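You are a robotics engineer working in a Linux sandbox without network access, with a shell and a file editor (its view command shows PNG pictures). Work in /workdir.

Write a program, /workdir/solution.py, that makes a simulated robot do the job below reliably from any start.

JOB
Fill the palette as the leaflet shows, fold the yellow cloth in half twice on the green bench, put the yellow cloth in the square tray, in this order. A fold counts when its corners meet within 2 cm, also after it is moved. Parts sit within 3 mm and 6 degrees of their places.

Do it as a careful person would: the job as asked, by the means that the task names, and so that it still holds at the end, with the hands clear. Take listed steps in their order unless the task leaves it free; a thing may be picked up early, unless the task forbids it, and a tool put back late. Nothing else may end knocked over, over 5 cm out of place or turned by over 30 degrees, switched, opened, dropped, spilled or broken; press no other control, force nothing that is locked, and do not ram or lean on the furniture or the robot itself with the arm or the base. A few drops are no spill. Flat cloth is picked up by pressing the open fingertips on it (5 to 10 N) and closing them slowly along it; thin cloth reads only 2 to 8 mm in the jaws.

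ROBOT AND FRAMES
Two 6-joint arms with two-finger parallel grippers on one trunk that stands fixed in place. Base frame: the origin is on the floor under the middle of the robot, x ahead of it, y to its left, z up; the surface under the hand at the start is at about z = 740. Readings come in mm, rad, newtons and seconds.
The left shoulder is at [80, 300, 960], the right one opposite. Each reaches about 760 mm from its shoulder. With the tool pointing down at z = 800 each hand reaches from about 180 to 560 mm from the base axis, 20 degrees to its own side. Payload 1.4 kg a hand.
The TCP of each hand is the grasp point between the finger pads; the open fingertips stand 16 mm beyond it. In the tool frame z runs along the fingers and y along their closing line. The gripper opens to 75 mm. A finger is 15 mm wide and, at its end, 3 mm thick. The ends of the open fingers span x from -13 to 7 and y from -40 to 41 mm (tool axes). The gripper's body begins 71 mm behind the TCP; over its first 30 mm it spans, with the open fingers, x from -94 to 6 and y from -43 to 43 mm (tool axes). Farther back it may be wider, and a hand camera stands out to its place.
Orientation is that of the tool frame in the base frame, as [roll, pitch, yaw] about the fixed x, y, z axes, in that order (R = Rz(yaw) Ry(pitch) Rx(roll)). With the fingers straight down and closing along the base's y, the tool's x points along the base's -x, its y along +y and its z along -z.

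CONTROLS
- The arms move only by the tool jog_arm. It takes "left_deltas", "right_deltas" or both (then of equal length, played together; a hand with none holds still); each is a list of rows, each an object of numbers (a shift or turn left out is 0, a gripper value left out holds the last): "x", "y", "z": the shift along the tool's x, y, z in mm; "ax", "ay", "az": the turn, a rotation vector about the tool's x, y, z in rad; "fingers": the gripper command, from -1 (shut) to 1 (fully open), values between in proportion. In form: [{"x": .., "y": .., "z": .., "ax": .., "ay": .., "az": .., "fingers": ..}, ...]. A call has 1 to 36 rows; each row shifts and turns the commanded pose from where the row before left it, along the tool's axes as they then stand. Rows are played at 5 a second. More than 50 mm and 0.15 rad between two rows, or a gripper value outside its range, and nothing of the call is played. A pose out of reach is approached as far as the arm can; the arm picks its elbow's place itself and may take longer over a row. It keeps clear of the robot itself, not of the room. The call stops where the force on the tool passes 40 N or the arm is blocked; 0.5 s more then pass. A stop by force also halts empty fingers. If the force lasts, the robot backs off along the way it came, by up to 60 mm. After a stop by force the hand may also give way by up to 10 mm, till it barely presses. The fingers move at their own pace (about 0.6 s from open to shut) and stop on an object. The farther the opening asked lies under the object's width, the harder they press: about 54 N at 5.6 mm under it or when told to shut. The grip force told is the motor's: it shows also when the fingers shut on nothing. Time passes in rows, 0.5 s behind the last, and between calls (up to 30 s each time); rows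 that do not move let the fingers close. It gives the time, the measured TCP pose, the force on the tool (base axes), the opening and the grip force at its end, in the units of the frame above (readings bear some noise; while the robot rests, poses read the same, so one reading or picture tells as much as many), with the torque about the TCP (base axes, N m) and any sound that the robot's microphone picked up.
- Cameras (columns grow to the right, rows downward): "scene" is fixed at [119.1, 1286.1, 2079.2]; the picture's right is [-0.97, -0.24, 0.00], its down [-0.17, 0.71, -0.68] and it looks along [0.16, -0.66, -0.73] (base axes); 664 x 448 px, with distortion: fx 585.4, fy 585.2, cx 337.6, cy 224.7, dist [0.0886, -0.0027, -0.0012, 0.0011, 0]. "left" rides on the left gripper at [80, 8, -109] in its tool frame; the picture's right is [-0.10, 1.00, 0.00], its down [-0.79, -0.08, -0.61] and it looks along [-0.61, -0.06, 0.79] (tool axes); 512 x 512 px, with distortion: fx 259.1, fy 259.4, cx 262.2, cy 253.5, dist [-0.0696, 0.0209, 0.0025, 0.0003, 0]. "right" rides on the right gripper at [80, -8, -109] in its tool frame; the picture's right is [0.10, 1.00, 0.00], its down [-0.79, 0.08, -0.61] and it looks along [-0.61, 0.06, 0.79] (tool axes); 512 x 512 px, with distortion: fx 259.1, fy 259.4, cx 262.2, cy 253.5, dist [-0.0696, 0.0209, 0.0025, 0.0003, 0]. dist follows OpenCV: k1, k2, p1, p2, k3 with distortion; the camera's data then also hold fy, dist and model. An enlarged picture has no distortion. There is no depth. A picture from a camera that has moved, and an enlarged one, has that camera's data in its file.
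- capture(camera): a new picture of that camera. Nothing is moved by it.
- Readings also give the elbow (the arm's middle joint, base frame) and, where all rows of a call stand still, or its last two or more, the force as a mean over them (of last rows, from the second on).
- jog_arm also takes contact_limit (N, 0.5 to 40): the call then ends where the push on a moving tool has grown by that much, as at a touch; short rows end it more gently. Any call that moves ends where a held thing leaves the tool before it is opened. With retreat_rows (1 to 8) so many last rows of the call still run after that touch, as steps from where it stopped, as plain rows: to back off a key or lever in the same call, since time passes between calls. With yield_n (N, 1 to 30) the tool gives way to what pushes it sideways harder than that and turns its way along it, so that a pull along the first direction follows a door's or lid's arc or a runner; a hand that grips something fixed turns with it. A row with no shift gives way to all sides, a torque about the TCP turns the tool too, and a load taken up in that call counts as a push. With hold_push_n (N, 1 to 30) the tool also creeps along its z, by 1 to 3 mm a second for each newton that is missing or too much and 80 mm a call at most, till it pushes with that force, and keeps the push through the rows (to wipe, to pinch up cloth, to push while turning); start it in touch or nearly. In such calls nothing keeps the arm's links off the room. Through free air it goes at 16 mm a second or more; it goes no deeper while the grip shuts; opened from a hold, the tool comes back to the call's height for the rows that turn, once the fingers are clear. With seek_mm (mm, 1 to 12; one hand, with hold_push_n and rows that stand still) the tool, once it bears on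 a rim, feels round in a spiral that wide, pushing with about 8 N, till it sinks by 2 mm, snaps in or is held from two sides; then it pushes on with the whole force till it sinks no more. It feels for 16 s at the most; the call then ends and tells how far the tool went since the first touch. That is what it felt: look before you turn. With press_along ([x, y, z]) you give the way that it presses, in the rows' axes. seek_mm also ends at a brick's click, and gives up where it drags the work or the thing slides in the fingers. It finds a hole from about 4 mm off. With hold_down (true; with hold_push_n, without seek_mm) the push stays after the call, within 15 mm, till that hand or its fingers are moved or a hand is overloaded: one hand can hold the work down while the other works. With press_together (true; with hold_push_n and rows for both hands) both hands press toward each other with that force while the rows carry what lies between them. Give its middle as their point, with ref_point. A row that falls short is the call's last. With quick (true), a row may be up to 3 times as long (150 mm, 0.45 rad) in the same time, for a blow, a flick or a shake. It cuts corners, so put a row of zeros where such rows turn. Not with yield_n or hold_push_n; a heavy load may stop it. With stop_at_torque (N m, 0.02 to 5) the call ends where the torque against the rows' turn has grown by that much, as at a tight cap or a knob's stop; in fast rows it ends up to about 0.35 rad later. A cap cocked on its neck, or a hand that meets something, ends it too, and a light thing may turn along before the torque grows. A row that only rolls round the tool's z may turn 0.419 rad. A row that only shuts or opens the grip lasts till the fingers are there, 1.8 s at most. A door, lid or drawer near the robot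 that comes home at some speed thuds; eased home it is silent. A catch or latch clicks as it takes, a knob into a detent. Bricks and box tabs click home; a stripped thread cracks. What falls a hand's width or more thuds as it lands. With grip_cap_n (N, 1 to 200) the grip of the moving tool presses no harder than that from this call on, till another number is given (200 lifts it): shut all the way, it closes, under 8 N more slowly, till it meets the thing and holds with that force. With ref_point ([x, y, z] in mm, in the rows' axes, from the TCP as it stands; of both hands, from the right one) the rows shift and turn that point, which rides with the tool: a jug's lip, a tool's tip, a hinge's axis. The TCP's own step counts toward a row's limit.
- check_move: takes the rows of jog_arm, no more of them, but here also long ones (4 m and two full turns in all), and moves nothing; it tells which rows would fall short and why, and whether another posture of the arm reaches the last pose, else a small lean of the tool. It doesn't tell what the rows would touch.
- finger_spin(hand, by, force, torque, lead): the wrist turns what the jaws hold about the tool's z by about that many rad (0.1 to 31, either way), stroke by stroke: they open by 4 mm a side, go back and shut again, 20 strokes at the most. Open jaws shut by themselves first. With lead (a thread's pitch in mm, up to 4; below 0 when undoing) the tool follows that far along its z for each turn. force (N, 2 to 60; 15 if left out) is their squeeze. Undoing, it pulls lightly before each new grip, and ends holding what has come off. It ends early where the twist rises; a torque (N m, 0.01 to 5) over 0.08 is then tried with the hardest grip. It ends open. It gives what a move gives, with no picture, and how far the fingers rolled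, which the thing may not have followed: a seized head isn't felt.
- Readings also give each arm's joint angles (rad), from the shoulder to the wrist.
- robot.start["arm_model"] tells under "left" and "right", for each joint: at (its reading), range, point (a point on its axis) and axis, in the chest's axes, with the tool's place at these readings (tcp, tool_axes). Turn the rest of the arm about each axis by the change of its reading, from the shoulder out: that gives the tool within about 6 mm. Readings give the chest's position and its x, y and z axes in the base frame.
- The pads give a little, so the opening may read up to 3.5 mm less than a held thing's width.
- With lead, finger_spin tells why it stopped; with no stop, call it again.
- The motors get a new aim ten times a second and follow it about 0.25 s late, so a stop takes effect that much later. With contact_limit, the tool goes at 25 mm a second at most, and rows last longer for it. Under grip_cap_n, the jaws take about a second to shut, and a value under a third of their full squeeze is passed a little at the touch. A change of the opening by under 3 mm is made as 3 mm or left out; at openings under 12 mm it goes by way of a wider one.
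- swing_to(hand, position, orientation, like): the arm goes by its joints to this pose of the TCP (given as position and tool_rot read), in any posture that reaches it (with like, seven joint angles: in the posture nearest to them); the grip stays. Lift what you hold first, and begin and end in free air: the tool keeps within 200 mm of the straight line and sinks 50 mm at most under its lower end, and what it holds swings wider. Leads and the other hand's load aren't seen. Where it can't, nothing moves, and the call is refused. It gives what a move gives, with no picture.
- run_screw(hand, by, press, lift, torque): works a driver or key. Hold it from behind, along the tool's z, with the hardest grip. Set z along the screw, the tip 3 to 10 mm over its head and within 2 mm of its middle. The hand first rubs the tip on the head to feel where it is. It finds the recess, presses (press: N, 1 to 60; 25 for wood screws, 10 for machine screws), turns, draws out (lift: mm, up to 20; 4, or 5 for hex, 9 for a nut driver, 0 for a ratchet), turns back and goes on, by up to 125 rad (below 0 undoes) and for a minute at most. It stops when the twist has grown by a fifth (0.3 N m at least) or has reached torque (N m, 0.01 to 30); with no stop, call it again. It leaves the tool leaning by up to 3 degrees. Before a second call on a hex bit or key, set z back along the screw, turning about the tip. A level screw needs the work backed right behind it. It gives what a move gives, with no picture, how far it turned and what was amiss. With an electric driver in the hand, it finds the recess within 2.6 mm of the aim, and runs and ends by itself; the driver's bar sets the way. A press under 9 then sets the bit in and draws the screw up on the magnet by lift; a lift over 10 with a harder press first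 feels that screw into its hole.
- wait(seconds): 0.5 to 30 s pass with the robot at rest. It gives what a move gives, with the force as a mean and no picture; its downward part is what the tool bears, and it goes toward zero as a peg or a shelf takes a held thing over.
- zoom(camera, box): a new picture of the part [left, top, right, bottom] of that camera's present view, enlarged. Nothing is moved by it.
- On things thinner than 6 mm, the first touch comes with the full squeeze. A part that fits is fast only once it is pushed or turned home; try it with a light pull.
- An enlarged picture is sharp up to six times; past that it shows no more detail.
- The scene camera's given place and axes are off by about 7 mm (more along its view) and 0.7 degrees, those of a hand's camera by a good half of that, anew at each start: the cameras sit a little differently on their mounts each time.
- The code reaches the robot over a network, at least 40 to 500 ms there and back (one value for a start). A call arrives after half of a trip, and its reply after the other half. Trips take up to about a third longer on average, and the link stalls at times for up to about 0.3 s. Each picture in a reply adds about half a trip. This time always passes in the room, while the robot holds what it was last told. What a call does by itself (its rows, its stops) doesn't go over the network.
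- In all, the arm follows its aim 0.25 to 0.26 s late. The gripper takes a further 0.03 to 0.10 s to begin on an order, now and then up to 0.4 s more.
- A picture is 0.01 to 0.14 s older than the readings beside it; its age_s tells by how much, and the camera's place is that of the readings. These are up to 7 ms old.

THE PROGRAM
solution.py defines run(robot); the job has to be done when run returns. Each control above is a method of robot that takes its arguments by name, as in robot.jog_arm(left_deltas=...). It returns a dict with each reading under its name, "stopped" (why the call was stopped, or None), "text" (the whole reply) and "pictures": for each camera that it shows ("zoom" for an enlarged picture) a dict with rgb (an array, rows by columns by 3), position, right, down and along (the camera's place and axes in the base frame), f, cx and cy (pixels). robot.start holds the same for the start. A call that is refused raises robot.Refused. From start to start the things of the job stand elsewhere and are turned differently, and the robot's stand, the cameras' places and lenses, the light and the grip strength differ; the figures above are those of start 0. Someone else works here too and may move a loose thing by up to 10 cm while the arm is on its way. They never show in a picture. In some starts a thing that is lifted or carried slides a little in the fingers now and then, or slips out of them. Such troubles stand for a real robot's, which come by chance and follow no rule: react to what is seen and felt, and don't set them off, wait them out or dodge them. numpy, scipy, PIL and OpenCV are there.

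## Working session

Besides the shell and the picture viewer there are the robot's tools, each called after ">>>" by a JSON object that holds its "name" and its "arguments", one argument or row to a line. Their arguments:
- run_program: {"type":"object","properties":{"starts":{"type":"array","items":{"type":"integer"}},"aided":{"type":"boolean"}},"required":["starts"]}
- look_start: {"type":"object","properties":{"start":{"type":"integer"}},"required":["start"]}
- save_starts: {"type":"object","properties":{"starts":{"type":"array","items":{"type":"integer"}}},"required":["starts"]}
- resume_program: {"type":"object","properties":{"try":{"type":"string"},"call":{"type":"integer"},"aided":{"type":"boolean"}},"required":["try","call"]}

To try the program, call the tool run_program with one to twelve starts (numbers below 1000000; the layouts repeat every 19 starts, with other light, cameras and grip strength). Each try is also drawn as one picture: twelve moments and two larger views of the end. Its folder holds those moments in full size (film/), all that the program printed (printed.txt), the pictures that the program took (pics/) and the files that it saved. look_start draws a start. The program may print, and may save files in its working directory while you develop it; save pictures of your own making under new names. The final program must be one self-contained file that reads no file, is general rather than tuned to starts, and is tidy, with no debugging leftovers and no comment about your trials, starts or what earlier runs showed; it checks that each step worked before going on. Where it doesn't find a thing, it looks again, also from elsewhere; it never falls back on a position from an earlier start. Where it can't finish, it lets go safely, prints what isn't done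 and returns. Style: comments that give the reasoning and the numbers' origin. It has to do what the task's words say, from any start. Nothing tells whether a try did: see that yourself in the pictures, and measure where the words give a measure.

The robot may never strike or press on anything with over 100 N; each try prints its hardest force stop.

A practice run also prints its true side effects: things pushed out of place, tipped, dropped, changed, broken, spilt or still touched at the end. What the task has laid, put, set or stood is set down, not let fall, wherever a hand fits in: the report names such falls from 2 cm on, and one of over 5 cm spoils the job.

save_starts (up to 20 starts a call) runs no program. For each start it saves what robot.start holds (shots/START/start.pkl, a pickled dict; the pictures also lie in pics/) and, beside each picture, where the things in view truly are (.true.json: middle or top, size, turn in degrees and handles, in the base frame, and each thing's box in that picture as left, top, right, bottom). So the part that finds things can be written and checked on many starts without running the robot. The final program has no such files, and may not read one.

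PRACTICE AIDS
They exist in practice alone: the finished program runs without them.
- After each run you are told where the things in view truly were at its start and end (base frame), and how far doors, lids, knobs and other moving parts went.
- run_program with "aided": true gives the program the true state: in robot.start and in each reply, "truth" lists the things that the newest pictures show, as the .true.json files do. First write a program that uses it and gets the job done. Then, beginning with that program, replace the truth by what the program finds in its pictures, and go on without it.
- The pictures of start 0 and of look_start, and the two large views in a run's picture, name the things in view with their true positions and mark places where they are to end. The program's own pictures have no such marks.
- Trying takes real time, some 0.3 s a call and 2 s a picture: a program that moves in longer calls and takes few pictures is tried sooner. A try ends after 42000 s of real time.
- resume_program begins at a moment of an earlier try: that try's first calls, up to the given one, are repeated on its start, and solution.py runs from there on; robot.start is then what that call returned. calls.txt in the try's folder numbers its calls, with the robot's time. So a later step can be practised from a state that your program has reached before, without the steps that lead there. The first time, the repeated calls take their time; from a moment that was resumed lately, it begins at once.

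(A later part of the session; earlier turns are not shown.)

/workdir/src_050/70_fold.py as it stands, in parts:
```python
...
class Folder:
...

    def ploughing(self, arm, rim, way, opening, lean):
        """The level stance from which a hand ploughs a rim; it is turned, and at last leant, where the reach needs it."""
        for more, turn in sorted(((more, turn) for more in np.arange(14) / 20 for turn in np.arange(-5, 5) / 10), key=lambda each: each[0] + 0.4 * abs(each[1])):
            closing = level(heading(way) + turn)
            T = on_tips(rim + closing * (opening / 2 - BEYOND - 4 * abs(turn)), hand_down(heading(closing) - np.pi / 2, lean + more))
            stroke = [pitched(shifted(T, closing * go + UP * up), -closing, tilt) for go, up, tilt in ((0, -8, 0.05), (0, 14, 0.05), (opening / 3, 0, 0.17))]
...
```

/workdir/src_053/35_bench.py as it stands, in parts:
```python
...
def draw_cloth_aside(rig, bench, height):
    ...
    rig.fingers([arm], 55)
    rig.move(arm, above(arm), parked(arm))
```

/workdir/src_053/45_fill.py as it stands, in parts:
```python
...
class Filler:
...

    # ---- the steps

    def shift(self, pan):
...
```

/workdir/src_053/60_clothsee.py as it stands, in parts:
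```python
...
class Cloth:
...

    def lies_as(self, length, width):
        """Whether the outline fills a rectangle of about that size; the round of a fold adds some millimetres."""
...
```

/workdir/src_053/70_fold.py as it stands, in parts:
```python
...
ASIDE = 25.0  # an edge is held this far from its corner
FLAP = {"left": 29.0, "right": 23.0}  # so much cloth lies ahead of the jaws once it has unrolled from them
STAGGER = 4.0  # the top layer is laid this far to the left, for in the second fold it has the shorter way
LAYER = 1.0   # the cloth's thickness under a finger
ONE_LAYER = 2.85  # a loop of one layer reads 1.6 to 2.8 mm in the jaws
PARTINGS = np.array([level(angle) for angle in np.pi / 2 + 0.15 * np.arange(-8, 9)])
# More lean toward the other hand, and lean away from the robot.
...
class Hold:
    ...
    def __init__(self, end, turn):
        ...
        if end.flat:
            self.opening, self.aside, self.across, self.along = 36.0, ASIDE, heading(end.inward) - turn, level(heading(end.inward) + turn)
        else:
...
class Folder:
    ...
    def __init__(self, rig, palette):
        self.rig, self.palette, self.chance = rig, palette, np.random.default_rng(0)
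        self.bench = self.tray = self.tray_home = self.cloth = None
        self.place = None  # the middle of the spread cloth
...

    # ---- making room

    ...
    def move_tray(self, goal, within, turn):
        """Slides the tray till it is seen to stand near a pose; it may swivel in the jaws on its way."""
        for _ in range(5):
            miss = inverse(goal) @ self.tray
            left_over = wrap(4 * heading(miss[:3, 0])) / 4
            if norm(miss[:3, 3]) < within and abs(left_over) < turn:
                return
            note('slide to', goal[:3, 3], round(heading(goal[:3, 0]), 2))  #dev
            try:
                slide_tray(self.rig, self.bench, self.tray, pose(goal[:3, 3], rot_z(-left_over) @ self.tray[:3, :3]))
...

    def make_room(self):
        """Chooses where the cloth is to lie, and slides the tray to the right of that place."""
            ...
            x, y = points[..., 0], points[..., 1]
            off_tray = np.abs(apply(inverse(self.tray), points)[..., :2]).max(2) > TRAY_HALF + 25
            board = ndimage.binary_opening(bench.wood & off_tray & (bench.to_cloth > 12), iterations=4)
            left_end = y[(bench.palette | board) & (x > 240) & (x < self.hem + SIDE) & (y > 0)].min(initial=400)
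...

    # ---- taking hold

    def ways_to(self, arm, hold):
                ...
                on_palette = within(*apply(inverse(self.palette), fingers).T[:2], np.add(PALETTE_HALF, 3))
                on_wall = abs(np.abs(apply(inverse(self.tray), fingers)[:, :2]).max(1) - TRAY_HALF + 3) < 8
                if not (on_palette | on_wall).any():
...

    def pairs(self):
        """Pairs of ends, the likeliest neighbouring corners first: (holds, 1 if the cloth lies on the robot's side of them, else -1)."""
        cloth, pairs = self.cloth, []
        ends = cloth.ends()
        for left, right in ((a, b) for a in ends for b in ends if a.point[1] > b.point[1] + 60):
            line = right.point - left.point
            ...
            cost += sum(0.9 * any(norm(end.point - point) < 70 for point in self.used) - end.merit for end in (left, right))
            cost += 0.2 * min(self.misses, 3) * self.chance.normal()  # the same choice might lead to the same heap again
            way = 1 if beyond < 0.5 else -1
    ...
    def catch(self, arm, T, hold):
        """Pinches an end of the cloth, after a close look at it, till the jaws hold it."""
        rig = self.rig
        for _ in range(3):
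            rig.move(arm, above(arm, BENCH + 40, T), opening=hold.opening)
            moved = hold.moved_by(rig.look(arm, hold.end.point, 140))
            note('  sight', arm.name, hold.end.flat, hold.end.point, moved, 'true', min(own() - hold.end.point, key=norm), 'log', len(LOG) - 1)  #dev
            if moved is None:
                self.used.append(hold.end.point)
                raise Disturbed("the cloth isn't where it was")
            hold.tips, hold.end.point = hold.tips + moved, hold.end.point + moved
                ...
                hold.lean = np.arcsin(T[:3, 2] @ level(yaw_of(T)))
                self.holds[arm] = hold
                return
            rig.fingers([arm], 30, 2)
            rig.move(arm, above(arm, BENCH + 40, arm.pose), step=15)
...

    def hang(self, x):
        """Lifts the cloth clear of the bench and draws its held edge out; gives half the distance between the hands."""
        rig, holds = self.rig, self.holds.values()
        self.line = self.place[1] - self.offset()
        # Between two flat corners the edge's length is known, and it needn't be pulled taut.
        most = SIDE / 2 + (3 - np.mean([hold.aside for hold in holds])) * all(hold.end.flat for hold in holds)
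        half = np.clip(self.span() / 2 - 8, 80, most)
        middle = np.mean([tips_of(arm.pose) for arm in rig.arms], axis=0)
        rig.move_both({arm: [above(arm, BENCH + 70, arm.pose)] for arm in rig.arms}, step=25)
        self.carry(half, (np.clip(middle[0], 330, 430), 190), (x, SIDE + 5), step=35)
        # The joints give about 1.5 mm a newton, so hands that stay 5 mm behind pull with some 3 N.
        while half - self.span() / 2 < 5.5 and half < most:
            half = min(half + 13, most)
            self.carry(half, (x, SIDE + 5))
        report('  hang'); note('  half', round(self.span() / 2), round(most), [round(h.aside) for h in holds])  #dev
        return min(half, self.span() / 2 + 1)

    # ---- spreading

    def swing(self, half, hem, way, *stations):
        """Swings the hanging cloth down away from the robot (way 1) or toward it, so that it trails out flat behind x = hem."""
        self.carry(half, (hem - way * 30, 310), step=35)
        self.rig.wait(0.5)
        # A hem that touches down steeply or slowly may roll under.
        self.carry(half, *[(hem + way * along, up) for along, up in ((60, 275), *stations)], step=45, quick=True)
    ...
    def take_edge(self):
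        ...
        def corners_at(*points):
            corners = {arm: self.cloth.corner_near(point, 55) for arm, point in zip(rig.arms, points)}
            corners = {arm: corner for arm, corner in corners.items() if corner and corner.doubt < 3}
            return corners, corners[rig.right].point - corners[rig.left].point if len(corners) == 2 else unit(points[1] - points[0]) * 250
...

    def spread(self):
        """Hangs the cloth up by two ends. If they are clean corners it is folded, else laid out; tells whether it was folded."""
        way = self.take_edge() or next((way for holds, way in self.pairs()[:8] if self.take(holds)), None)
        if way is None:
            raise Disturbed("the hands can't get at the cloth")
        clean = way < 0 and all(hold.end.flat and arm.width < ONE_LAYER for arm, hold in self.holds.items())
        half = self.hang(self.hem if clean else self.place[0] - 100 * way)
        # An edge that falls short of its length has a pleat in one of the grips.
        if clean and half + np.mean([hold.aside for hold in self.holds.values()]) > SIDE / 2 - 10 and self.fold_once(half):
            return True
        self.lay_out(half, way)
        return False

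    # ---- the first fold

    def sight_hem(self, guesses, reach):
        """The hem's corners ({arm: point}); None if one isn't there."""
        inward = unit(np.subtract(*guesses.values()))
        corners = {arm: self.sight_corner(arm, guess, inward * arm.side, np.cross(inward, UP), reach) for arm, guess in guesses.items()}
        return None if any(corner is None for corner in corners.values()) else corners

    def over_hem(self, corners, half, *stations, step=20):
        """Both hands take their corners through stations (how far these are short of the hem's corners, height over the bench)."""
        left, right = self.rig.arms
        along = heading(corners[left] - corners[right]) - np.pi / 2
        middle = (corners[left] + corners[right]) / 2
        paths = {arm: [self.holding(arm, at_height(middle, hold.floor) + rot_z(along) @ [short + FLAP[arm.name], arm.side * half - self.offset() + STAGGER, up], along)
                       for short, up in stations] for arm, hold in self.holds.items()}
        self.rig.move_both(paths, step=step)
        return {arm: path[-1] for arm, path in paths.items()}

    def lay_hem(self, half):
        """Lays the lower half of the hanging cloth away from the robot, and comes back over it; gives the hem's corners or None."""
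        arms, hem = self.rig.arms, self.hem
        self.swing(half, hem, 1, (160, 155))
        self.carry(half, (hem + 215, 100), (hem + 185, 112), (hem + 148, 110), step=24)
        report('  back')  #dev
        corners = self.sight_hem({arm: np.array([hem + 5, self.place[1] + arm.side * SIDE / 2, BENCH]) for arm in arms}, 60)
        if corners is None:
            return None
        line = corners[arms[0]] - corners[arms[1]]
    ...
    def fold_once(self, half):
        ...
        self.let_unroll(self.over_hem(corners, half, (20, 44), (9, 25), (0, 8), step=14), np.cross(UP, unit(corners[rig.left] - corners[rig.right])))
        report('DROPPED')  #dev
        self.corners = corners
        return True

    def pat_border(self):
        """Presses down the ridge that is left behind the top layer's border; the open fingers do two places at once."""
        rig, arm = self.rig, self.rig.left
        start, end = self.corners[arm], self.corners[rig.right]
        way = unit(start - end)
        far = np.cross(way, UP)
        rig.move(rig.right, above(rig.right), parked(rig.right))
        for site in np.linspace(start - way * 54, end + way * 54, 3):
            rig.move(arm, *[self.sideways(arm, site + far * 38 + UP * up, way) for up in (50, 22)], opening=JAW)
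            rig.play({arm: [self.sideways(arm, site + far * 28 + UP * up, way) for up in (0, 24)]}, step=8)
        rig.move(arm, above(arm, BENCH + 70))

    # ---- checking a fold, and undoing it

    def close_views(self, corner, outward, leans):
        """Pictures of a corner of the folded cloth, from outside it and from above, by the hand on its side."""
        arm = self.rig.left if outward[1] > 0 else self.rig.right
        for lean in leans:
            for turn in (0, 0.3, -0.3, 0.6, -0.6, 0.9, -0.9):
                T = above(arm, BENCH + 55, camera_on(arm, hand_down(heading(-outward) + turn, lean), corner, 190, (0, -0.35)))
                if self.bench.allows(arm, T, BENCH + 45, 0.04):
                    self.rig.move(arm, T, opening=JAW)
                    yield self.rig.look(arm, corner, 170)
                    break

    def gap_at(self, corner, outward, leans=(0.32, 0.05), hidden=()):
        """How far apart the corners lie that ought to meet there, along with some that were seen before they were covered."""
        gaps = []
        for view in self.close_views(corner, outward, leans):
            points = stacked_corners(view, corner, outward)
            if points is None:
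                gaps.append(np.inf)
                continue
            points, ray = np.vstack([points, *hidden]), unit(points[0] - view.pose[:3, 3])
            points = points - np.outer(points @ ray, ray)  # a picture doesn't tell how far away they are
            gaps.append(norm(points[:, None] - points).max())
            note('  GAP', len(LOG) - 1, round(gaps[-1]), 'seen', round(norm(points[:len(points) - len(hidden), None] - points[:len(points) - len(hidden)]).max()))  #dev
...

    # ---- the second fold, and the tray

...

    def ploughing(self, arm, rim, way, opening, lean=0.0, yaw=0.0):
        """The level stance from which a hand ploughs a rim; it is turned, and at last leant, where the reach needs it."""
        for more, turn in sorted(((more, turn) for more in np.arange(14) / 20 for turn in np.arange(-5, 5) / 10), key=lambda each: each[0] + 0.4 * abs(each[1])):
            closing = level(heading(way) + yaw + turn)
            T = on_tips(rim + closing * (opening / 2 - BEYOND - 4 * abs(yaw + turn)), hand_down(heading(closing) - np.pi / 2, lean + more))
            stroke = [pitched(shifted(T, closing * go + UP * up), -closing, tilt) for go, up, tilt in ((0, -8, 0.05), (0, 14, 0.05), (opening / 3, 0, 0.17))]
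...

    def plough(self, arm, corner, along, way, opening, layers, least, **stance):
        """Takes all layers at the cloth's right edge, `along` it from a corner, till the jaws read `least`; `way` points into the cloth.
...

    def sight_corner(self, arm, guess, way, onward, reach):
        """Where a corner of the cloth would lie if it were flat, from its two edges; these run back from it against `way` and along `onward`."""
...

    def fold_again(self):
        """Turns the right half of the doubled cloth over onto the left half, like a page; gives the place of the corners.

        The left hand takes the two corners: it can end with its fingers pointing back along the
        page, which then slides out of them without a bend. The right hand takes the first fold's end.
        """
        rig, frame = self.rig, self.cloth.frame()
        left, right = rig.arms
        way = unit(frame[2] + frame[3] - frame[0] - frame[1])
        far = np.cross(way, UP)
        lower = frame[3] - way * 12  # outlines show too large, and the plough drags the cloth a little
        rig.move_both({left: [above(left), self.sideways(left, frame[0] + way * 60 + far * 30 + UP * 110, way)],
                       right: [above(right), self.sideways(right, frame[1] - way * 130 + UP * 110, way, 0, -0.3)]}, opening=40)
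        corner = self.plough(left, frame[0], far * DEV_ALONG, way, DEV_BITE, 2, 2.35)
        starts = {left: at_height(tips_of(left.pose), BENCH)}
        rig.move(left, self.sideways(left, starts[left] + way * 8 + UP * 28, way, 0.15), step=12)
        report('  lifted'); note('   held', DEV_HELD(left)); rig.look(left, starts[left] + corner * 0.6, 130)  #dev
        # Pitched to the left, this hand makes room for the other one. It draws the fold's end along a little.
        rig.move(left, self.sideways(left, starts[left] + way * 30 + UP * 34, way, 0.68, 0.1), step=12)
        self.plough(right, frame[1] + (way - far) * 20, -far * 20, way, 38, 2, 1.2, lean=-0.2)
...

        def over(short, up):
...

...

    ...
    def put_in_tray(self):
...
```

```bash
cd /workdir
python3 - <<'E'
import re
p='src/70_fold.py'; s=open(p).read()
def rep(a,b,n=1):
    global s
    assert s.count(a)==n,(s.count(a),a)
    s=s.replace(a,b)
def between(a,b,new):
    global s
    i=s.index(a); j=s.index(b,i) if b else len(s)
    s=s[:i]+new+s[j:]
rep('FLAP = {"left": 29.0, "right": 23.0}','FLAP = {"left": 26.0, "right": 24.0}')
rep('''ONE_LAYER = 2.85  # a loop''','''BITE = 36.0   # the jaws' opening at a rim
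ONE_LAYER = 2.85  # a loop''')
rep('''LAYER = 1.0   # the cloth's thickness under a finger
''','')
rep('self.opening, self.aside, self.across, self.along = 36.0, ASIDE,','self.opening, self.aside, self.across, self.along = BITE, ASIDE,')
between('        self.bench = self.tray = self.tray_home = self.cloth = None','    # ---- making room','''        self.bench = self.cloth = None
        self.tray = self.tray_home = self.tray_aside = None
        self.place = None    # the middle of the spread cloth
        self.spot = None     # where to look for the cloth
        self.hem = None      # the x of the folded cloth's near edge
        self.line = None     # the y midway between the hands that hold it
        self.holds = {}
        self.used = []       # places where the jaws have just let go of the cloth
        self.missed = []     # and where they found nothing to take
        self.far_next = False
        self.folded = False  # well or not
        self.rounds = 0      # of spreading, since the last fold
        self.tries = [0, 0]  # at the first fold and at the second

''')
between('    def make_room(self):','    # ---- taking hold','''    def plan_room(self):
        """Chooses where the cloth is to lie, and where the tray is to stand meanwhile, to the right of it."""
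        self.look_round()
        bench, points = self.bench, Bench.grid.points(BENCH)
        x, y = points[..., 0], points[..., 1]
        self.hem = max(bench.near + 35, 285)  # nearer than that, a hand's camera meets the robot
        off_tray = np.abs(apply(inverse(self.tray), points)[..., :2]).max(2) > TRAY_HALF + 25
        board = ndimage.binary_opening(bench.wood & off_tray & (bench.to_cloth > 12), iterations=4)
        by_palette, by_board = (y[thing & (x > 240) & (x < self.hem + SIDE) & (y > 0)].min(initial=400) - SIDE / 2 - 10 for thing in (bench.palette, board))
        # Each hand has to reach the other one's side of the cloth; for that, its edge may lie on the thin board.
        middle = min(by_palette, max(by_board, RIGHTMOST), 65)
        # Where the leaflet stands close, the open cloth has to lie nearer than the folded one.
        far = bench.far[abs(y[:, 0] - middle) < SIDE / 2].min()
        self.spot = self.place = np.array([np.clip(far - SIDE - 10, max(bench.near + 35, 245), self.hem) + SIDE / 2, middle, BENCH])
        # The tray's middle stays 50 mm from the bench's end, which pictures show up to 15 mm too far out.
        aside = max(bench.right_end + 65, min(middle - SIDE / 2 - 75 - TRAY_HALF, self.tray[1, 3]))
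        self.tray_home, self.tray_aside = self.tray, pose([self.hem + 86, aside, TRAY_FLOOR])
        note('room', self.place, 'end', round(bench.right_end))  #dev

    def out_from_tray(self, points):
        """How far points lie outside the tray's walls."""
        return np.abs(apply(inverse(self.tray), points)[..., :2]).max(-1) - TRAY_HALF

''')
rep('''        off_tray = np.abs(apply(inverse(self.tray), points)[..., :2]).max(2) > TRAY_HALF + 25
        board = ndimage.binary_opening(bench.wood & off_tray & (bench.to_cloth > 12), iterations=4)''','''        board = ndimage.binary_opening(bench.wood & (self.out_from_tray(points) > 25) & (bench.to_cloth > 12), iterations=4)''')
rep('on_wall = abs(np.abs(apply(inverse(self.tray), fingers)[:, :2]).max(1) - TRAY_HALF + 3) < 8','on_wall = abs(self.out_from_tray(fingers) + TRAY_WALL / 2) < 8')
rep('''PARTINGS =''','''RIGHTMOST = 30.0  # with the cloth's middle at this y, the upright left hand just reaches its right edge
PARTINGS =''')
rep('''        cloth, pairs = self.cloth, []
        ends = cloth.ends()
''','''        cloth, pairs = self.cloth, []
        ends = [end for end in cloth.ends() if self.is_fresh(end.point)]
''')
rep('''    def pairs(self):''','''    def is_fresh(self, point):
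        return all(norm(point - other) > 25 for other in self.missed)

    def pairs(self):''')
rep('min(self.misses, 3)','min(self.rounds, 3)')
rep('''        rig = self.rig
        for _ in range(3):
            rig.move(arm, above(arm, BENCH + 40, T), opening=hold.opening)''','''        rig = self.rig
        self.missed.append(hold.end.point)
        for _ in range(3):
            rig.move(arm, above(arm, BENCH + 40, T), opening=hold.opening)''')
rep('''                self.used.append(hold.end.point)
''','')
rep('''                self.holds[arm] = hold
''','''                self.holds[arm] = hold
                self.missed.pop()
''')
rep("if corner and corner.doubt < 3}","if corner and corner.doubt < 3 and self.is_fresh(corner.point)}")
between('    def hang(self, x):','    # ---- spreading','''    def hang(self, x):
        """Lifts the cloth clear of the bench and draws its held edge out; gives half the distance between the hands."""
        rig, holds = self.rig, self.holds.values()
        self.line, self.spot, self.missed = self.place[1] - self.offset(), self.place, []
        # Between two flat corners the edge's length is known, and it needn't be pulled taut.
        most = SIDE / 2 + (3 - np.mean([hold.aside for hold in holds])) * all(hold.end.flat for hold in holds)
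        half = np.clip(self.span() / 2 - 8, 80, most)
        middle = np.mean([tips_of(arm.pose) for arm in rig.arms], axis=0)
        rig.move_both({arm: [above(arm, BENCH + 70, arm.pose)] for arm in rig.arms}, step=25)
        self.carry(half, (np.clip(middle[0], 330, 430), 190), (x, SIDE + 5), step=35)
        return self.stretch(half, most, x)

    def stretch(self, half, most, x):
        """Takes the hands apart till the cloth between them is taut, or till half of their distance is `most`."""
        # The joints give about 1.5 mm a newton, so hands that stay 5 mm behind pull with some 3 N.
        while half - self.span() / 2 < 5.5 and half < most:
            step = min(13, most - half)
            half += step
            self.line -= step * (half > SIDE / 2)  # more than a side is drawn out away from the palette
            self.carry(half, (x, SIDE + 5))
        report('  hang'); note('  half', round(self.span() / 2), round(most), [round(h.aside) for h in self.holds.values()])  #dev
        return min(half, self.span() / 2 + 1)

''')
between('    def spread(self):','    # ---- the first fold','''    def spread(self):
        """Hangs the cloth up by two ends. If they are clean corners it is folded, else laid out."""
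        self.rounds += 1
        way = self.take_edge() or next((way for holds, way in self.pairs()[:8] if self.take(holds)), None)
        if way is None:
            return self.fetch()
        clean = way < 0 and all(hold.end.flat and arm.width < ONE_LAYER for arm, hold in self.holds.items())
        x = self.hem if clean else self.place[0] - 100 * way
        half = self.hang(x)
        # An edge that falls short of its length has a pleat in one of the grips.
        if clean and half + np.mean([hold.aside for hold in self.holds.values()]) > SIDE / 2 - 10 and self.fold_once(half):
            return
        # Opposite corners are laid more than a side apart, so that they aren't taken together again.
        self.lay_out(self.stretch(half, SIDE / 2 + 14, x), way)

    def take_top(self, arm, near, across, thickest):
        """Pinches the upper layers a little inside the outline, near a place; too many of them are let go again at first."""
        rig, cloth = self.rig, self.cloth
        depth = depth_inside(cloth.mask, cloth.grid.cell)[cloth.mask]
        for inside, opening, force, most in ((32, 32, 6, thickest), (42, 40, 8, thickest), (27, 32, 5, thickest), (48, 50, 9, JAW)):
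            site = min(cloth.points[depth > min(inside, depth.max() - 5)], key=lambda point: norm(point - near))
            site = at_height(site, TRAY_FLOOR if self.out_from_tray(site) < 0 else BENCH)
            T = stance(self.bench, arm, site, across)
            if T is None:
                continue
            rig.move(arm, above(arm, BENCH + 80), above(arm, BENCH + 80, T), opening=opening)
            pinch(rig, arm, T, opening, force)
            rig.play({arm: [above(arm, BENCH + 35, arm.pose)]}, step=12)
            note('  TOP', site, 'w', arm.width, 'held', np.round(sorted(apply(inverse(arm.pose), own()), key=norm)).tolist(), 'log', len(LOG) - 1)  #dev
            if 1.2 < arm.width < most:
                return site
            self.let_go([arm])
        raise Disturbed("the jaws don't catch the cloth")

    def trail(self, arm, *stations):
        """One hand takes the cloth that it holds through stations (place, height over the bench), and lets go of it."""
        yaw = yaw_of(arm.pose)
        self.rig.move(arm, *[leaning(arm, at_height(place, BENCH + up), yaw) for place, up in stations], step=35)
        self.used, self.missed, self.spot = [], [], self.place
        self.let_go([arm])
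        report('   trailed'); scene_at(self.rig, self.place + [-50, 0, 60], 600)  #dev

    def fetch(self):
        """Lifts the cloth out of the tray, or from where two hands can't get at it, and lays it down across its place."""
        rig, place = self.rig, self.place
        arm = rig.left if self.cloth.middle[1] > place[1] - 60 else rig.right
        side = np.array([0, arm.side, 0])
        self.folded = False
        rig.move(rig.other(arm), above(rig.other(arm)), parked(rig.other(arm)))
        site = self.take_top(arm, self.cloth.frame()[3], np.pi / 2, JAW)
        self.trail(arm, (site, 200), (place - side * 50 - [70, 0, 0], 380), (place - [50, 0, 0], 250), (place + side * 120, 30))

''')
between("        report('DROPPED')  #dev","    # ---- the second fold, and the tray",'''        report('DROPPED')  #dev
        self.folded, self.rounds, self.spot = True, 0, at_height([self.hem + 75, self.place[1]], BENCH)
        self.tries[0] += 1
        self.pat_border(corners[rig.left], corners[rig.right])
        report('FOLD1')  #dev
        return True

    def pat_border(self, start, end):
        """Presses down the ridge that is left behind the top layer's border; the open fingers do two places at once."""
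        rig, arm = self.rig, self.rig.left
        way = unit(start - end)
        far = np.cross(way, UP)
        rig.move(rig.right, above(rig.right), parked(rig.right))
        for site in np.linspace(start - way * 54, end + way * 54, 3):
            rig.move(arm, *[self.sideways(arm, site + far * 38 + UP * up, way) for up in (50, 22)], opening=JAW)
            rig.play({arm: [self.sideways(arm, site + far * 28 + UP * up, way) for up in (0, 24)]}, step=8)
        rig.move(arm, above(arm, BENCH + 70))

    # ---- checking a fold, and undoing it

    def gap_at(self, arm):
        """How far apart the corners lie that ought to meet at the folded cloth's near corner on a hand's side.

        One picture is taken from outside and one from above. A kink or a stain may pass for a rim in one, so the better counts.
        """
        rig, gaps = self.rig, []
        way, far = self.cloth.axes()
        corner, outward = self.cloth.frame()[3 if arm is rig.left else 0], unit(way * arm.side - far)
        other = rig.other(arm)
        rig.move(other, above(other, BENCH + 130, shifted(other.goal, [0, other.side * max(0, 330 - other.side * other.goal[1, 3]), 0])))
        for lean in (0.28, 0.0):
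            poses = (above(arm, BENCH + 55, camera_on(arm, hand_down(heading(-outward) + turn, lean), corner, 190, (0, -0.35)))
                     for turn in (0, 0.3, -0.3, 0.6, -0.6, 0.9, -0.9))
            T = next((T for T in poses if self.bench.allows(arm, T, BENCH + 45, 0.04)), None)
            if T is None:
                continue
            rig.move(arm, T, opening=JAW)
            view = rig.look(arm, corner, 170)
            points = stacked_corners(view, corner, outward)
            if points is not None:
                ray = unit(points[0] - view.pose[:3, 3])
                points = points - np.outer(points @ ray, ray)  # a picture doesn't tell how far away they are
                gaps.append(norm(points[:, None] - points).max())
        note('  GAP', arm.name, np.round(gaps), 'log', len(LOG) - 1); DEV_GAP(gaps)  #dev
        return min(gaps, default=np.inf)

    def open_up(self):
        """Turns the top layer back from the near left corner: first the second fold's, then the first one's.

        That leaves the hem's corners free, for the next try to begin with.
        """
        rig, arm, frame = self.rig, self.rig.left, self.cloth.frame()
        twice = frame[3, 1] - frame[0, 1] < 0.75 * SIDE
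        rig.move(rig.right, parked(rig.right))
        site = self.take_top(arm, frame[3], np.pi / 2 if twice else 0.0, 2 * ONE_LAYER - 0.5 if twice else ONE_LAYER + 0.5)
        self.folded = twice
        way = np.array([0, -245.0, 0] if twice else [min(240, self.place[0] + SIDE / 2 - 10 - site[0]), -15, 0])
        self.trail(arm, *[(site + share * way, up) for share, up in ((0.2, 95), (0.53, 105), (0.82, 60), (1, 14))])

''')
between('    def plough(self, arm','    def sight_corner','''    def plough(self, arm, corner, along, way, least, lean=0.0):
        """Takes all layers at the cloth's right edge, `along` it from a corner, till the jaws read `least`; `way` points into the cloth.

        Gives the corner's place, on the flat cloth, from the line that the jaws hold.
        """
        rig = self.rig
        for opening in BITE + np.array([0, 4, 8]):
            rig.move(arm, above(arm, BENCH + 45, self.ploughing(arm, corner + along, way, opening, lean)), opening=opening)
            view = rig.look(arm, corner + along, 200)
            # Far from the corner, only the rim counts.
            corner = outermost(view, corner, -unit(way + unit(along)), 65) if norm(along) < 50 else corner
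            rim = None if corner is None else outermost(view, corner + along, -way, 40, 8)
            if rim is None:
                raise Disturbed("the cloth isn't where it was")
            corner = at_height(corner, BENCH)
            corner = corner + way * ((rim - corner) @ way)
            note('  rim', arm.name, 'corner', corner, 'log', len(LOG) - 1); before = own()  #dev
            T = self.ploughing(arm, corner + along, way, opening, lean)
            # The cloth stays with the inner finger from where that comes down.
            down = pinch(rig, arm, T, opening, PRESS + 2, level(yaw_of(T) + np.pi / 2), 2.0, 2.0)
            held = at_height(corner - tips_of(down) - down[:3, 1] * opening / 2, 0)
            note('  PLOUGH', arm.name, opening, 'w', arm.width, 'down', tips_of(down) - tips_of(T), 'slid', tips_of(arm.pose) - tips_of(down), 'lean', round(np.arccos(-T[2, 2]), 2), round(yaw_of(T), 2), (own() - before)[IDX].astype(int).tolist(), 'corner', held[:2], 'held', DEV_HELD(arm))  #dev
            rig.play({arm: [above(arm, tips_of(arm.pose)[2] + 14, arm.pose)]}, step=10)
            if arm.width > least:
                return held
            self.let_go([arm])
        raise Disturbed("the jaws don't catch the cloth")

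''')
rep('def ploughing(self, arm, rim, way, opening, lean=0.0, yaw=0.0):','def ploughing(self, arm, rim, way, opening, lean):')
rep('closing = level(heading(way) + yaw + turn)','closing = level(heading(way) + turn)')
rep('4 * abs(yaw + turn)','4 * abs(turn)')
between('    def fold_again(self):',None,'''    def fold_again(self):
        """Turns the right half of the doubled cloth over onto the left half, like a page.

        The left hand takes the two corners: it can end with its fingers pointing back along the
        page, which then slides out of them without a bend. The right hand takes the first fold's end.
        """
        rig, frame = self.rig, self.cloth.frame()
        left, right = rig.arms
        way, far = self.cloth.axes()
        TAG[0] = 'fold2'  #dev
        lower = frame[3] - way * 12  # outlines show too large, and the plough drags the cloth a little
        draw_back(rig)
        rig.move_both({left: [self.sideways(left, frame[0] + way * 60 + far * 30 + UP * 110, way)],
                       right: [self.sideways(right, frame[1] - way * 130 + UP * 110, way, 0, -0.3)]}, opening=40)
        corner = self.plough(left, frame[0], far * 26, way, 2.35)
        self.tries[1] += 1
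        starts = {left: at_height(tips_of(left.pose), BENCH)}
        rig.move(left, self.sideways(left, starts[left] + way * 8 + UP * 28, way, 0.15), step=12)
        report('  lifted'); note('   held', DEV_HELD(left)); rig.look(left, starts[left] + corner * 0.6, 130)  #dev
        # Pitched to the left, this hand makes room for the other one. It draws the fold's end along a little.
        rig.move(left, self.sideways(left, starts[left] + way * 30 + UP * 34, way, 0.68, 0.1), step=12)
        self.plough(right, frame[1] + (way - far) * 20, -far * 20, way, 1.2, -0.2)
        # The edge between the hands has 15 to 20 mm of slack. Pulled taut, it would fling them apart when one lets go.
        starts[right] = at_height(tips_of(right.pose), BENCH) + far * 15
        span = (starts[right] - tips_of(left.pose)) @ far
        # From the lower corners to each hand, once the page lies flat; 11 mm of it unroll from the left jaws.
        holds = {left: way * (corner @ way + 11) - far * (corner @ far + 1)}
        holds[right] = far * (holds[left] @ far + span) - way * 42
        # How each hand is pitched and leant, at the start and at the end.
        turns = {left: np.array([(0.68, 0.1), (0.8, 0.0)]), right: np.array([(-0.55, -0.2), (-0.7, 0.1)])}

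        def over(short, up):
            """The hands' poses `short` of where the cloth in their jaws would end on the lower corners."""
            share = 1 - short / (SIDE - 64)
            return {arm: self.sideways(arm, start + share * (lower + holds[arm] - start) + UP * max(up, 26 * (arm is right)), way,
                                       *turns[arm][0] + share * (turns[arm][1] - turns[arm][0])) for arm, start in starts.items()}

        def go(*stations, step=22):
            rig.move_both({arm: [over(*station)[arm] for station in stations] for arm in rig.arms}, step=step)
            if min(left.width, right.width) < 1:
                raise Disturbed("the cloth slipped out of a hand")

        go((210, 60), step=15)
        report('  up'); note('   held', DEV_HELD(left), 'span', round(span))  #dev
        # The fold rolls only one way, so the page stays slack till the lower corners have been seen.
        go((170, 88), (130, 96), (95, 88), (70, 80), (50, 62), (34, 46))
        seen = self.sight_corner(left, lower, way, far, 40)
        report('  close'); note('   lower', lower, 'seen', seen, 'holds', holds[left][:2], 'held', DEV_HELD(left))  #dev
        lower = lower if seen is None or norm(seen - lower) > 30 else seen
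        go((14, 26), (0, 14), step=12)
        rig.settle({left: over(0, 14)[left]}, 2.5, 1)
        report('  over'); note('   tips', [tips_of(arm.pose) for arm in rig.arms], 'off', [tips_of(arm.pose) - tips_of(over(0, 14)[arm]) for arm in rig.arms]); rig.look(left, lower, 180)  #dev
        # The hind finger stands while the jaws open, and the fold's end unrolls ahead of it.
        T = right.within_reach(shifted(right.pose, right.pose[:3, 1] * 8))
        right.aim = right.read
        rig.move(right, T, step=8, opening=22)
        rig.move(right, right.within_reach(shifted(T, UP * 45 - way * 15)), right.within_reach(shifted(T, UP * 90 - way * 110)), step=20)
        report('  right off')  #dev
        left.aim = left.read
        T = shifted(left.pose, -left.pose[:3, 1] * 7)
        rig.move(left, T, step=7, opening=17)
        rig.move(left, shifted(T, way * 34 + UP * 12), shifted(T, way * 50 + UP * 50), step=10)
        self.spot = lower + (far - way) * SIDE / 4
        report('FOLD2'); rig.look(left, lower, 180)  #dev

    def put_in_tray(self):
        """Brings the tray up to the folded cloth, and draws the cloth over the wall by the middle of its last fold.

        The hand is pitched toward the cloth. That rolls the fold up into a stiff rod, which takes all layers along alike.
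        """
        rig, arm, frame = self.rig, self.rig.left, self.cloth.frame()
        way, far = self.cloth.axes()
        TAG[0] = 'tray'  #dev
        middle = (frame[0] + frame[1]) / 2
        goal = pose(at_height(middle - way * (TRAY_HALF + 32), TRAY_FLOOR), rot_z(heading(far)))
        goal[0, 3] = max(goal[0, 3], self.bench.near + TRAY_HALF - 15)
        rig.move(arm, above(arm), parked(arm))
        self.move_tray(goal, 14, 0.1)
        rig.move_both({rig.right: [parked(rig.right)], arm: [self.sideways(arm, middle + way * 30 + UP * 110, way)]}, opening=40)
        self.plough(arm, frame[0], far * 70, way, 2.0)
        start = at_height(tips_of(arm.pose), BENCH)
        # The cloth trails 135 mm behind the jaws, in a tray that is 208 mm wide inside.
        inside = at_height(self.tray[:3, 3] - way * 56 - start + far * ((start - middle) @ far), 0)
        self.spot = self.tray[:3, 3]
        rig.move(arm, *[self.sideways(arm, start + share * inside + UP * up, way, 0.8) for share, up in
                        ((-0.03, 24), (0.03, 42), (0.12, 58), (0.45, 58), (0.8, 50), (0.92, 40), (1, 24))], step=16)
        self.let_go([arm], 26)
        report('TRAY')  #dev

    # ---- the steps

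    def advance(self, stalled):
        """Looks at the cloth and does what comes next; tells whether it lies well folded in the tray."""
        rig = self.rig
        TAG[0] = 'look'  #dev
        cloth = self.cloth = see_cloth(rig, self.spot)
        DEV_SEEN(self)  #dev
        self.holds, self.spot = {}, cloth.middle
        in_tray, sound = self.out_from_tray(cloth.middle) < 0, self.folded and not stalled
        # The job allows 20 mm, and the pictures err by some. Every try leaves kinks, so the next is less and less likely to be better.
        first, second = 29 + 3 * self.tries[0], 20 + 2 * self.tries[1]
        if sound and in_tray:
            TAG[0] = 'intray'  #dev
            self.gap = self.gap_at(rig.left)
            if self.out_from_tray(cloth.frame()).max() < 12 and self.gap < second + 2:
                return True
        elif sound and cloth.lies_as(SIDE / 2, SIDE / 2):
            TAG[0] = 'stack'  #dev
            if self.gap_at(rig.left) < second:
                return self.put_in_tray()
        elif sound and cloth.lies_as(SIDE, SIDE / 2):
            TAG[0] = 'check1'  #dev
            if all(self.gap_at(arm) < first for arm in rig.arms):
                return self.fold_again()
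        TAG[0] = 'open' if self.folded else 'round%d' % self.rounds  #dev
        self.folded &= not in_tray
        if self.move_tray(self.tray_aside, 22, 0.14):
            self.spot = self.tray[:3, 3] if in_tray else self.spot
        elif in_tray or stalled:
            self.fetch()
        elif self.folded:
            self.open_up()
        else:
            self.spread()

    def fold_into_tray(self):
        mishaps = 0  # in a row
        self.plan_room()
        for _ in range(45):
            try:
                if self.advance(mishaps % 4 == 3):
                    return
                mishaps = 0
            except Disturbed as error:
                trouble(error)  #dev
                mishaps += 1
                self.put_down()
        raise GiveUp("the cloth's corners don't come to meet")
''')
rep('''        """Slides the tray till it is seen to stand near a pose; it may swivel in the jaws on its way."""
        for _ in range(5):''','''        """Slides the tray till it is seen to stand near a pose, for it may swivel in the jaws; tells whether it had to."""
        for slides in range(5):''')
rep('''abs(left_over) < turn:
                return
''','''abs(left_over) < turn:
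                return slides > 0
            self.rig.move(self.rig.left, above(self.rig.left), parked(self.rig.left))
''')
rep('''        rig.move(arm, above(arm), parked(arm))
        self.move_tray(goal, 14, 0.1)''','''        self.move_tray(goal, 14, 0.1)''')
rep('''        self.tries = [0, 0]  # at the first fold and at the second
''','''        self.tries = [0, 0]  # at the first fold and at the second
        self.gap = None      # between the corners, as seen in the tray
''')
open(p,'w').write(s)

p='src/60_clothsee.py'; s=open(p).read()
rep('''    def lies_as(self''','''    def axes(self):
        """The directions of the frame's sides: to the left, and away from the robot."""
        frame = self.frame()
        way = unit(frame[2] + frame[3] - frame[0] - frame[1])
        return way, np.cross(way, UP)

    def lies_as(self''')
open(p,'w').write(s)

p='src/45_fill.py'; s=open(p).read()
rep('''    # ---- the steps
''','''    def slide_palette(self, y):
        """Pushes the palette lengthwise, with the flat sides of both fingers, till its middle is seen near a y."""
        rig, arm = self.rig, self.arm
        for _ in range(3):
            by = (y - self.palette[1, 3]) / self.palette[1, 0]
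            if abs(by) < 12:
                return
            along = self.palette[:3, 0] * np.sign(by)
            T = eased(arm, on_tips(at_height(self.palette[:3, 3] - along * (PALETTE_HALF[0] + 5), BENCH + 7), hand_down(heading(-along))))
            self.travel(shifted(T, UP * 25 - along * 12), opening=JAW)
            rig.move(arm, shifted(T, -along * 12), shifted(T, along * abs(by)), step=6)
            rig.settle({arm: shifted(T, along * abs(by))}, 4, 2)
            rig.move(arm, shifted(arm.pose, -along * 18), shifted(arm.pose, UP * 50 - along * 18), step=12)
            self.check_palette()
            note('palette', round(y), self.palette[:3, 3], 'true', TRUTH['china palette']['centre'], TRUTH['china palette']['yaw'], len(self.seated))  #dev

    # ---- the steps
''')
open(p,'w').write(s)
E
cat > src/90_run.py <<'E'


# ------------------------------------------------------------------ the job

def do_job(rig, to_do):
    """Takes the steps in their order, and strikes each off the list once it is seen to be done."""
    filler = Filler(rig, calibrate(rig))
    filler.fill()
    to_do.remove("fill the palette")

    # Where the palette's end lies in the cloth's place, it is pushed aside for the while.
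    home = filler.palette[1, 3]
    end = apply(filler.palette, at_height([1, 1], 0) * np.c_[CORNERS * PALETTE_HALF, np.zeros(4)])[:, 1].min()
    filler.slide_palette(home + max(0, RIGHTMOST + SIDE / 2 + 12 - end))
    folder = Folder(rig, filler.palette)
    try:
        folder.fold_into_tray()
        to_do.remove("fold the cloth twice")
        to_do.remove("put the cloth in the tray")
        print(f"The cloth lies in the tray; its corners are seen {folder.gap:.0f} mm apart.")
    finally:
        TAG[0] = 'home'  #dev
        if folder.tray_home is not None:
            folder.move_tray(folder.tray_home, 20, 0.2)
        filler.slide_palette(home)
        to_do.remove("put tray and palette back")

    # The cloth may have brushed a pan out of its well.
    filler.check_palette()
    if len(filler.seated) < len(STEPS):
        to_do.append("fill the palette")
        filler.fill()
        to_do.remove("fill the palette")


def run(robot):
    rig = Rig(robot)
    to_do = ["fill the palette", "fold the cloth twice", "put the cloth in the tray", "put tray and palette back"]
    try:
        do_job(rig, to_do)
    except (GiveUp, Disturbed, robot.Refused) as error:
        trouble(error)  #dev
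        print(f"Stopped: {error}. Not done: {', '.join(to_do) or 'the last check'}.")
    for arm in rig.arms:
        rig.fingers([arm], max(arm.opening, 30))
        step_aside(rig, arm, 50)
E
grep -n "^CORNERS" src/*.py; grep -n "def calibrate" -A32 src/30_calib.py; cat exp/names.py; cat exp/fake.py | head -60
```

```text
src/30_calib.py:11:CORNERS = np.array([[-1, -1], [1, -1], [1, 1], [-1, 1]], float)
220:def calibrate(rig):
221-    """Learns the true poses of both hands and their cameras from pictures of the palette; gives its pose."""
222-    for _ in range(3):
223-        rig.move(rig.right, parked(rig.right))
224-        sightings, views, tips = [first_sighting(rig)], [], {}
225-        palette = adjust(rig.arms, sightings, tips)
226-        for arm in rig.arms:
227-            for T in calibration_poses(arm, palette, 7):
228-                rig.play({arm: [T]})
229-                views.append(rig.look(arm))
230-                seen_as = search_palette(views[-1], near=palette)
231-                if seen_as is not None:
232-                    sightings.append((views[-1], seen_as))
233-                    palette = adjust(rig.arms, sightings, tips)
234-            tips[arm] = fingertips([view for view in views if view.arm is arm])
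235-            rig.move(arm, parked(arm))
236-        # The early pictures were read with the errors unknown; now they are read again.
237-        sightings = [(view, fit_palette(view, palette, rough=True)) for view in views]
238-        sightings = [(view, seen_as) for view, seen_as in sightings if seen_as is not None]
239-        if min(sum(view.arm is arm for view, _ in sightings) for arm in rig.arms) >= 5:
240-            palette = adjust(rig.arms, sightings, tips)
241-            # Misses of twice the joints' play mean that the palette was moved meanwhile.
242-            if np.std([sighting_miss(view.arm, view.read, palette, seen_as) for view, seen_as in sightings]) < 2:
243-                for arm in rig.arms:
244-                    balance_white(arm, sightings)
245-                return palette
246-    raise GiveUp("the pictures of the palette don't agree")
import sys,dis,builtins,types
src=open(sys.argv[1]).read(); code=compile(src,'x','exec'); stored=set(dir(builtins)); used={}
def walk(c,top):
    for i in dis.get_instructions(c):
        if i.opname in('STORE_NAME','STORE_GLOBAL'): stored.add(i.argval)
        if i.opname in('LOAD_GLOBAL','LOAD_NAME'): used.setdefault(i.argval,c.co_name)
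    for k in c.co_consts:
        if isinstance(k,types.CodeType): walk(k,False)
walk(code,True); bad={n:f for n,f in used.items() if n not in stored}
print('UNDEFINED',bad) if bad else print('names ok')
"kinematic stand-in for the robot, with a drawn flat cloth; catches crashes and reach problems offline"
import sys,os,pickle,numpy as np,cv2
from scipy.spatial.transform import Rotation
class Refused(Exception): pass
class Fake:
    Refused=Refused
    def __init__(s,n,G):
        s.G=G; s.start=pickle.load(open(f'/workdir/shots/{n}/start.pkl','rb')); s.t=0; s.T={}; s.w={}; s.mount={}; s.poly=None; s.shut=2.0; s.rig=None
        for a in ('left','right'):
            s.T[a]=G['pose'](s.start[a+'_position'],Rotation.from_euler('xyz',s.start[a+'_tool_rot']).as_matrix()); s.w[a]=75.
            s.mount[a]=G['inverse'](s.T[a])@G['camera_pose'](s.start['pictures'][a])
    def reply(s):
        r=dict(time=s.t,stopped=None,text='',pictures={})
        for a in s.T:
            r[a+'_position']=s.T[a][:3,3].round(1).tolist(); r[a+'_tool_rot']=Rotation.from_matrix(s.T[a][:3,:3]).as_euler('xyz').tolist(); r[a+'_gripper_width']=s.w[a]; r[a+'_ft_force']=[0,0,0]
        return r
    def wait(s,seconds): s.t+=seconds; return s.reply()
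    def jog_arm(s,left_deltas=None,right_deltas=None,**k):
        G=s.G
        if left_deltas and right_deltas: assert len(left_deltas)==len(right_deltas)
        for i in range(len(left_deltas or right_deltas)):
            if i and getattr(s,'watch',None): s.watch()
            for a,r in [(a,rows[i]) for a,rows in (('left',left_deltas),('right',right_deltas)) if rows]:
                p=[r.get(c,0) for c in 'xyz']; v=[r.get('a'+c,0) for c in 'xyz']; q=3 if k.get('quick') else 1; assert np.linalg.norm(p)<=50*q and np.linalg.norm(v)<=.15*q
                s.T[a]=s.T[a]@G['pose'](p,G['rot'](v))
                if 'fingers' in r: s.w[a]=max(s.shut,(r['fingers']+1)/2*75)
        s.t+=0.2*len(left_deltas or right_deltas)+.9; return s.reply()
    def capture(s,camera):
        G=s.G; p=dict(s.start['pictures'][camera]); 
        if camera!='scene':
            C=s.T[camera]@s.mount[camera]; p.update(position=C[:3,3],right=C[:3,0],down=C[:3,1],along=C[:3,2])
            arm=getattr(s.rig,camera); img=np.zeros((512,512,3),'u1'); img[:]=np.array([130,150,125])/arm.white_balance
            if s.poly is not None:
                P=np.vstack([np.linspace(a,b,30) for a,b in zip(s.poly,np.roll(s.poly,-1,0))]); loc=G['apply'](G['inverse'](arm.true_of(s.T[camera])@arm.mount),P)
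                cv2.fillPoly(img,[arm.lens.pixels(loc).clip(-3000,3000).round().astype('i4')],[int(x) for x in (np.array([220,180,40])/arm.white_balance).clip(0,255)])
            p['rgb']=img
        s.t+=.3; return dict(pictures={camera:p},stopped=None,text='')
    def zoom(s,camera,box):
        p=s.capture(camera)['pictures'][camera]; return dict(pictures={'zoom':p},stopped=None,text='')
```

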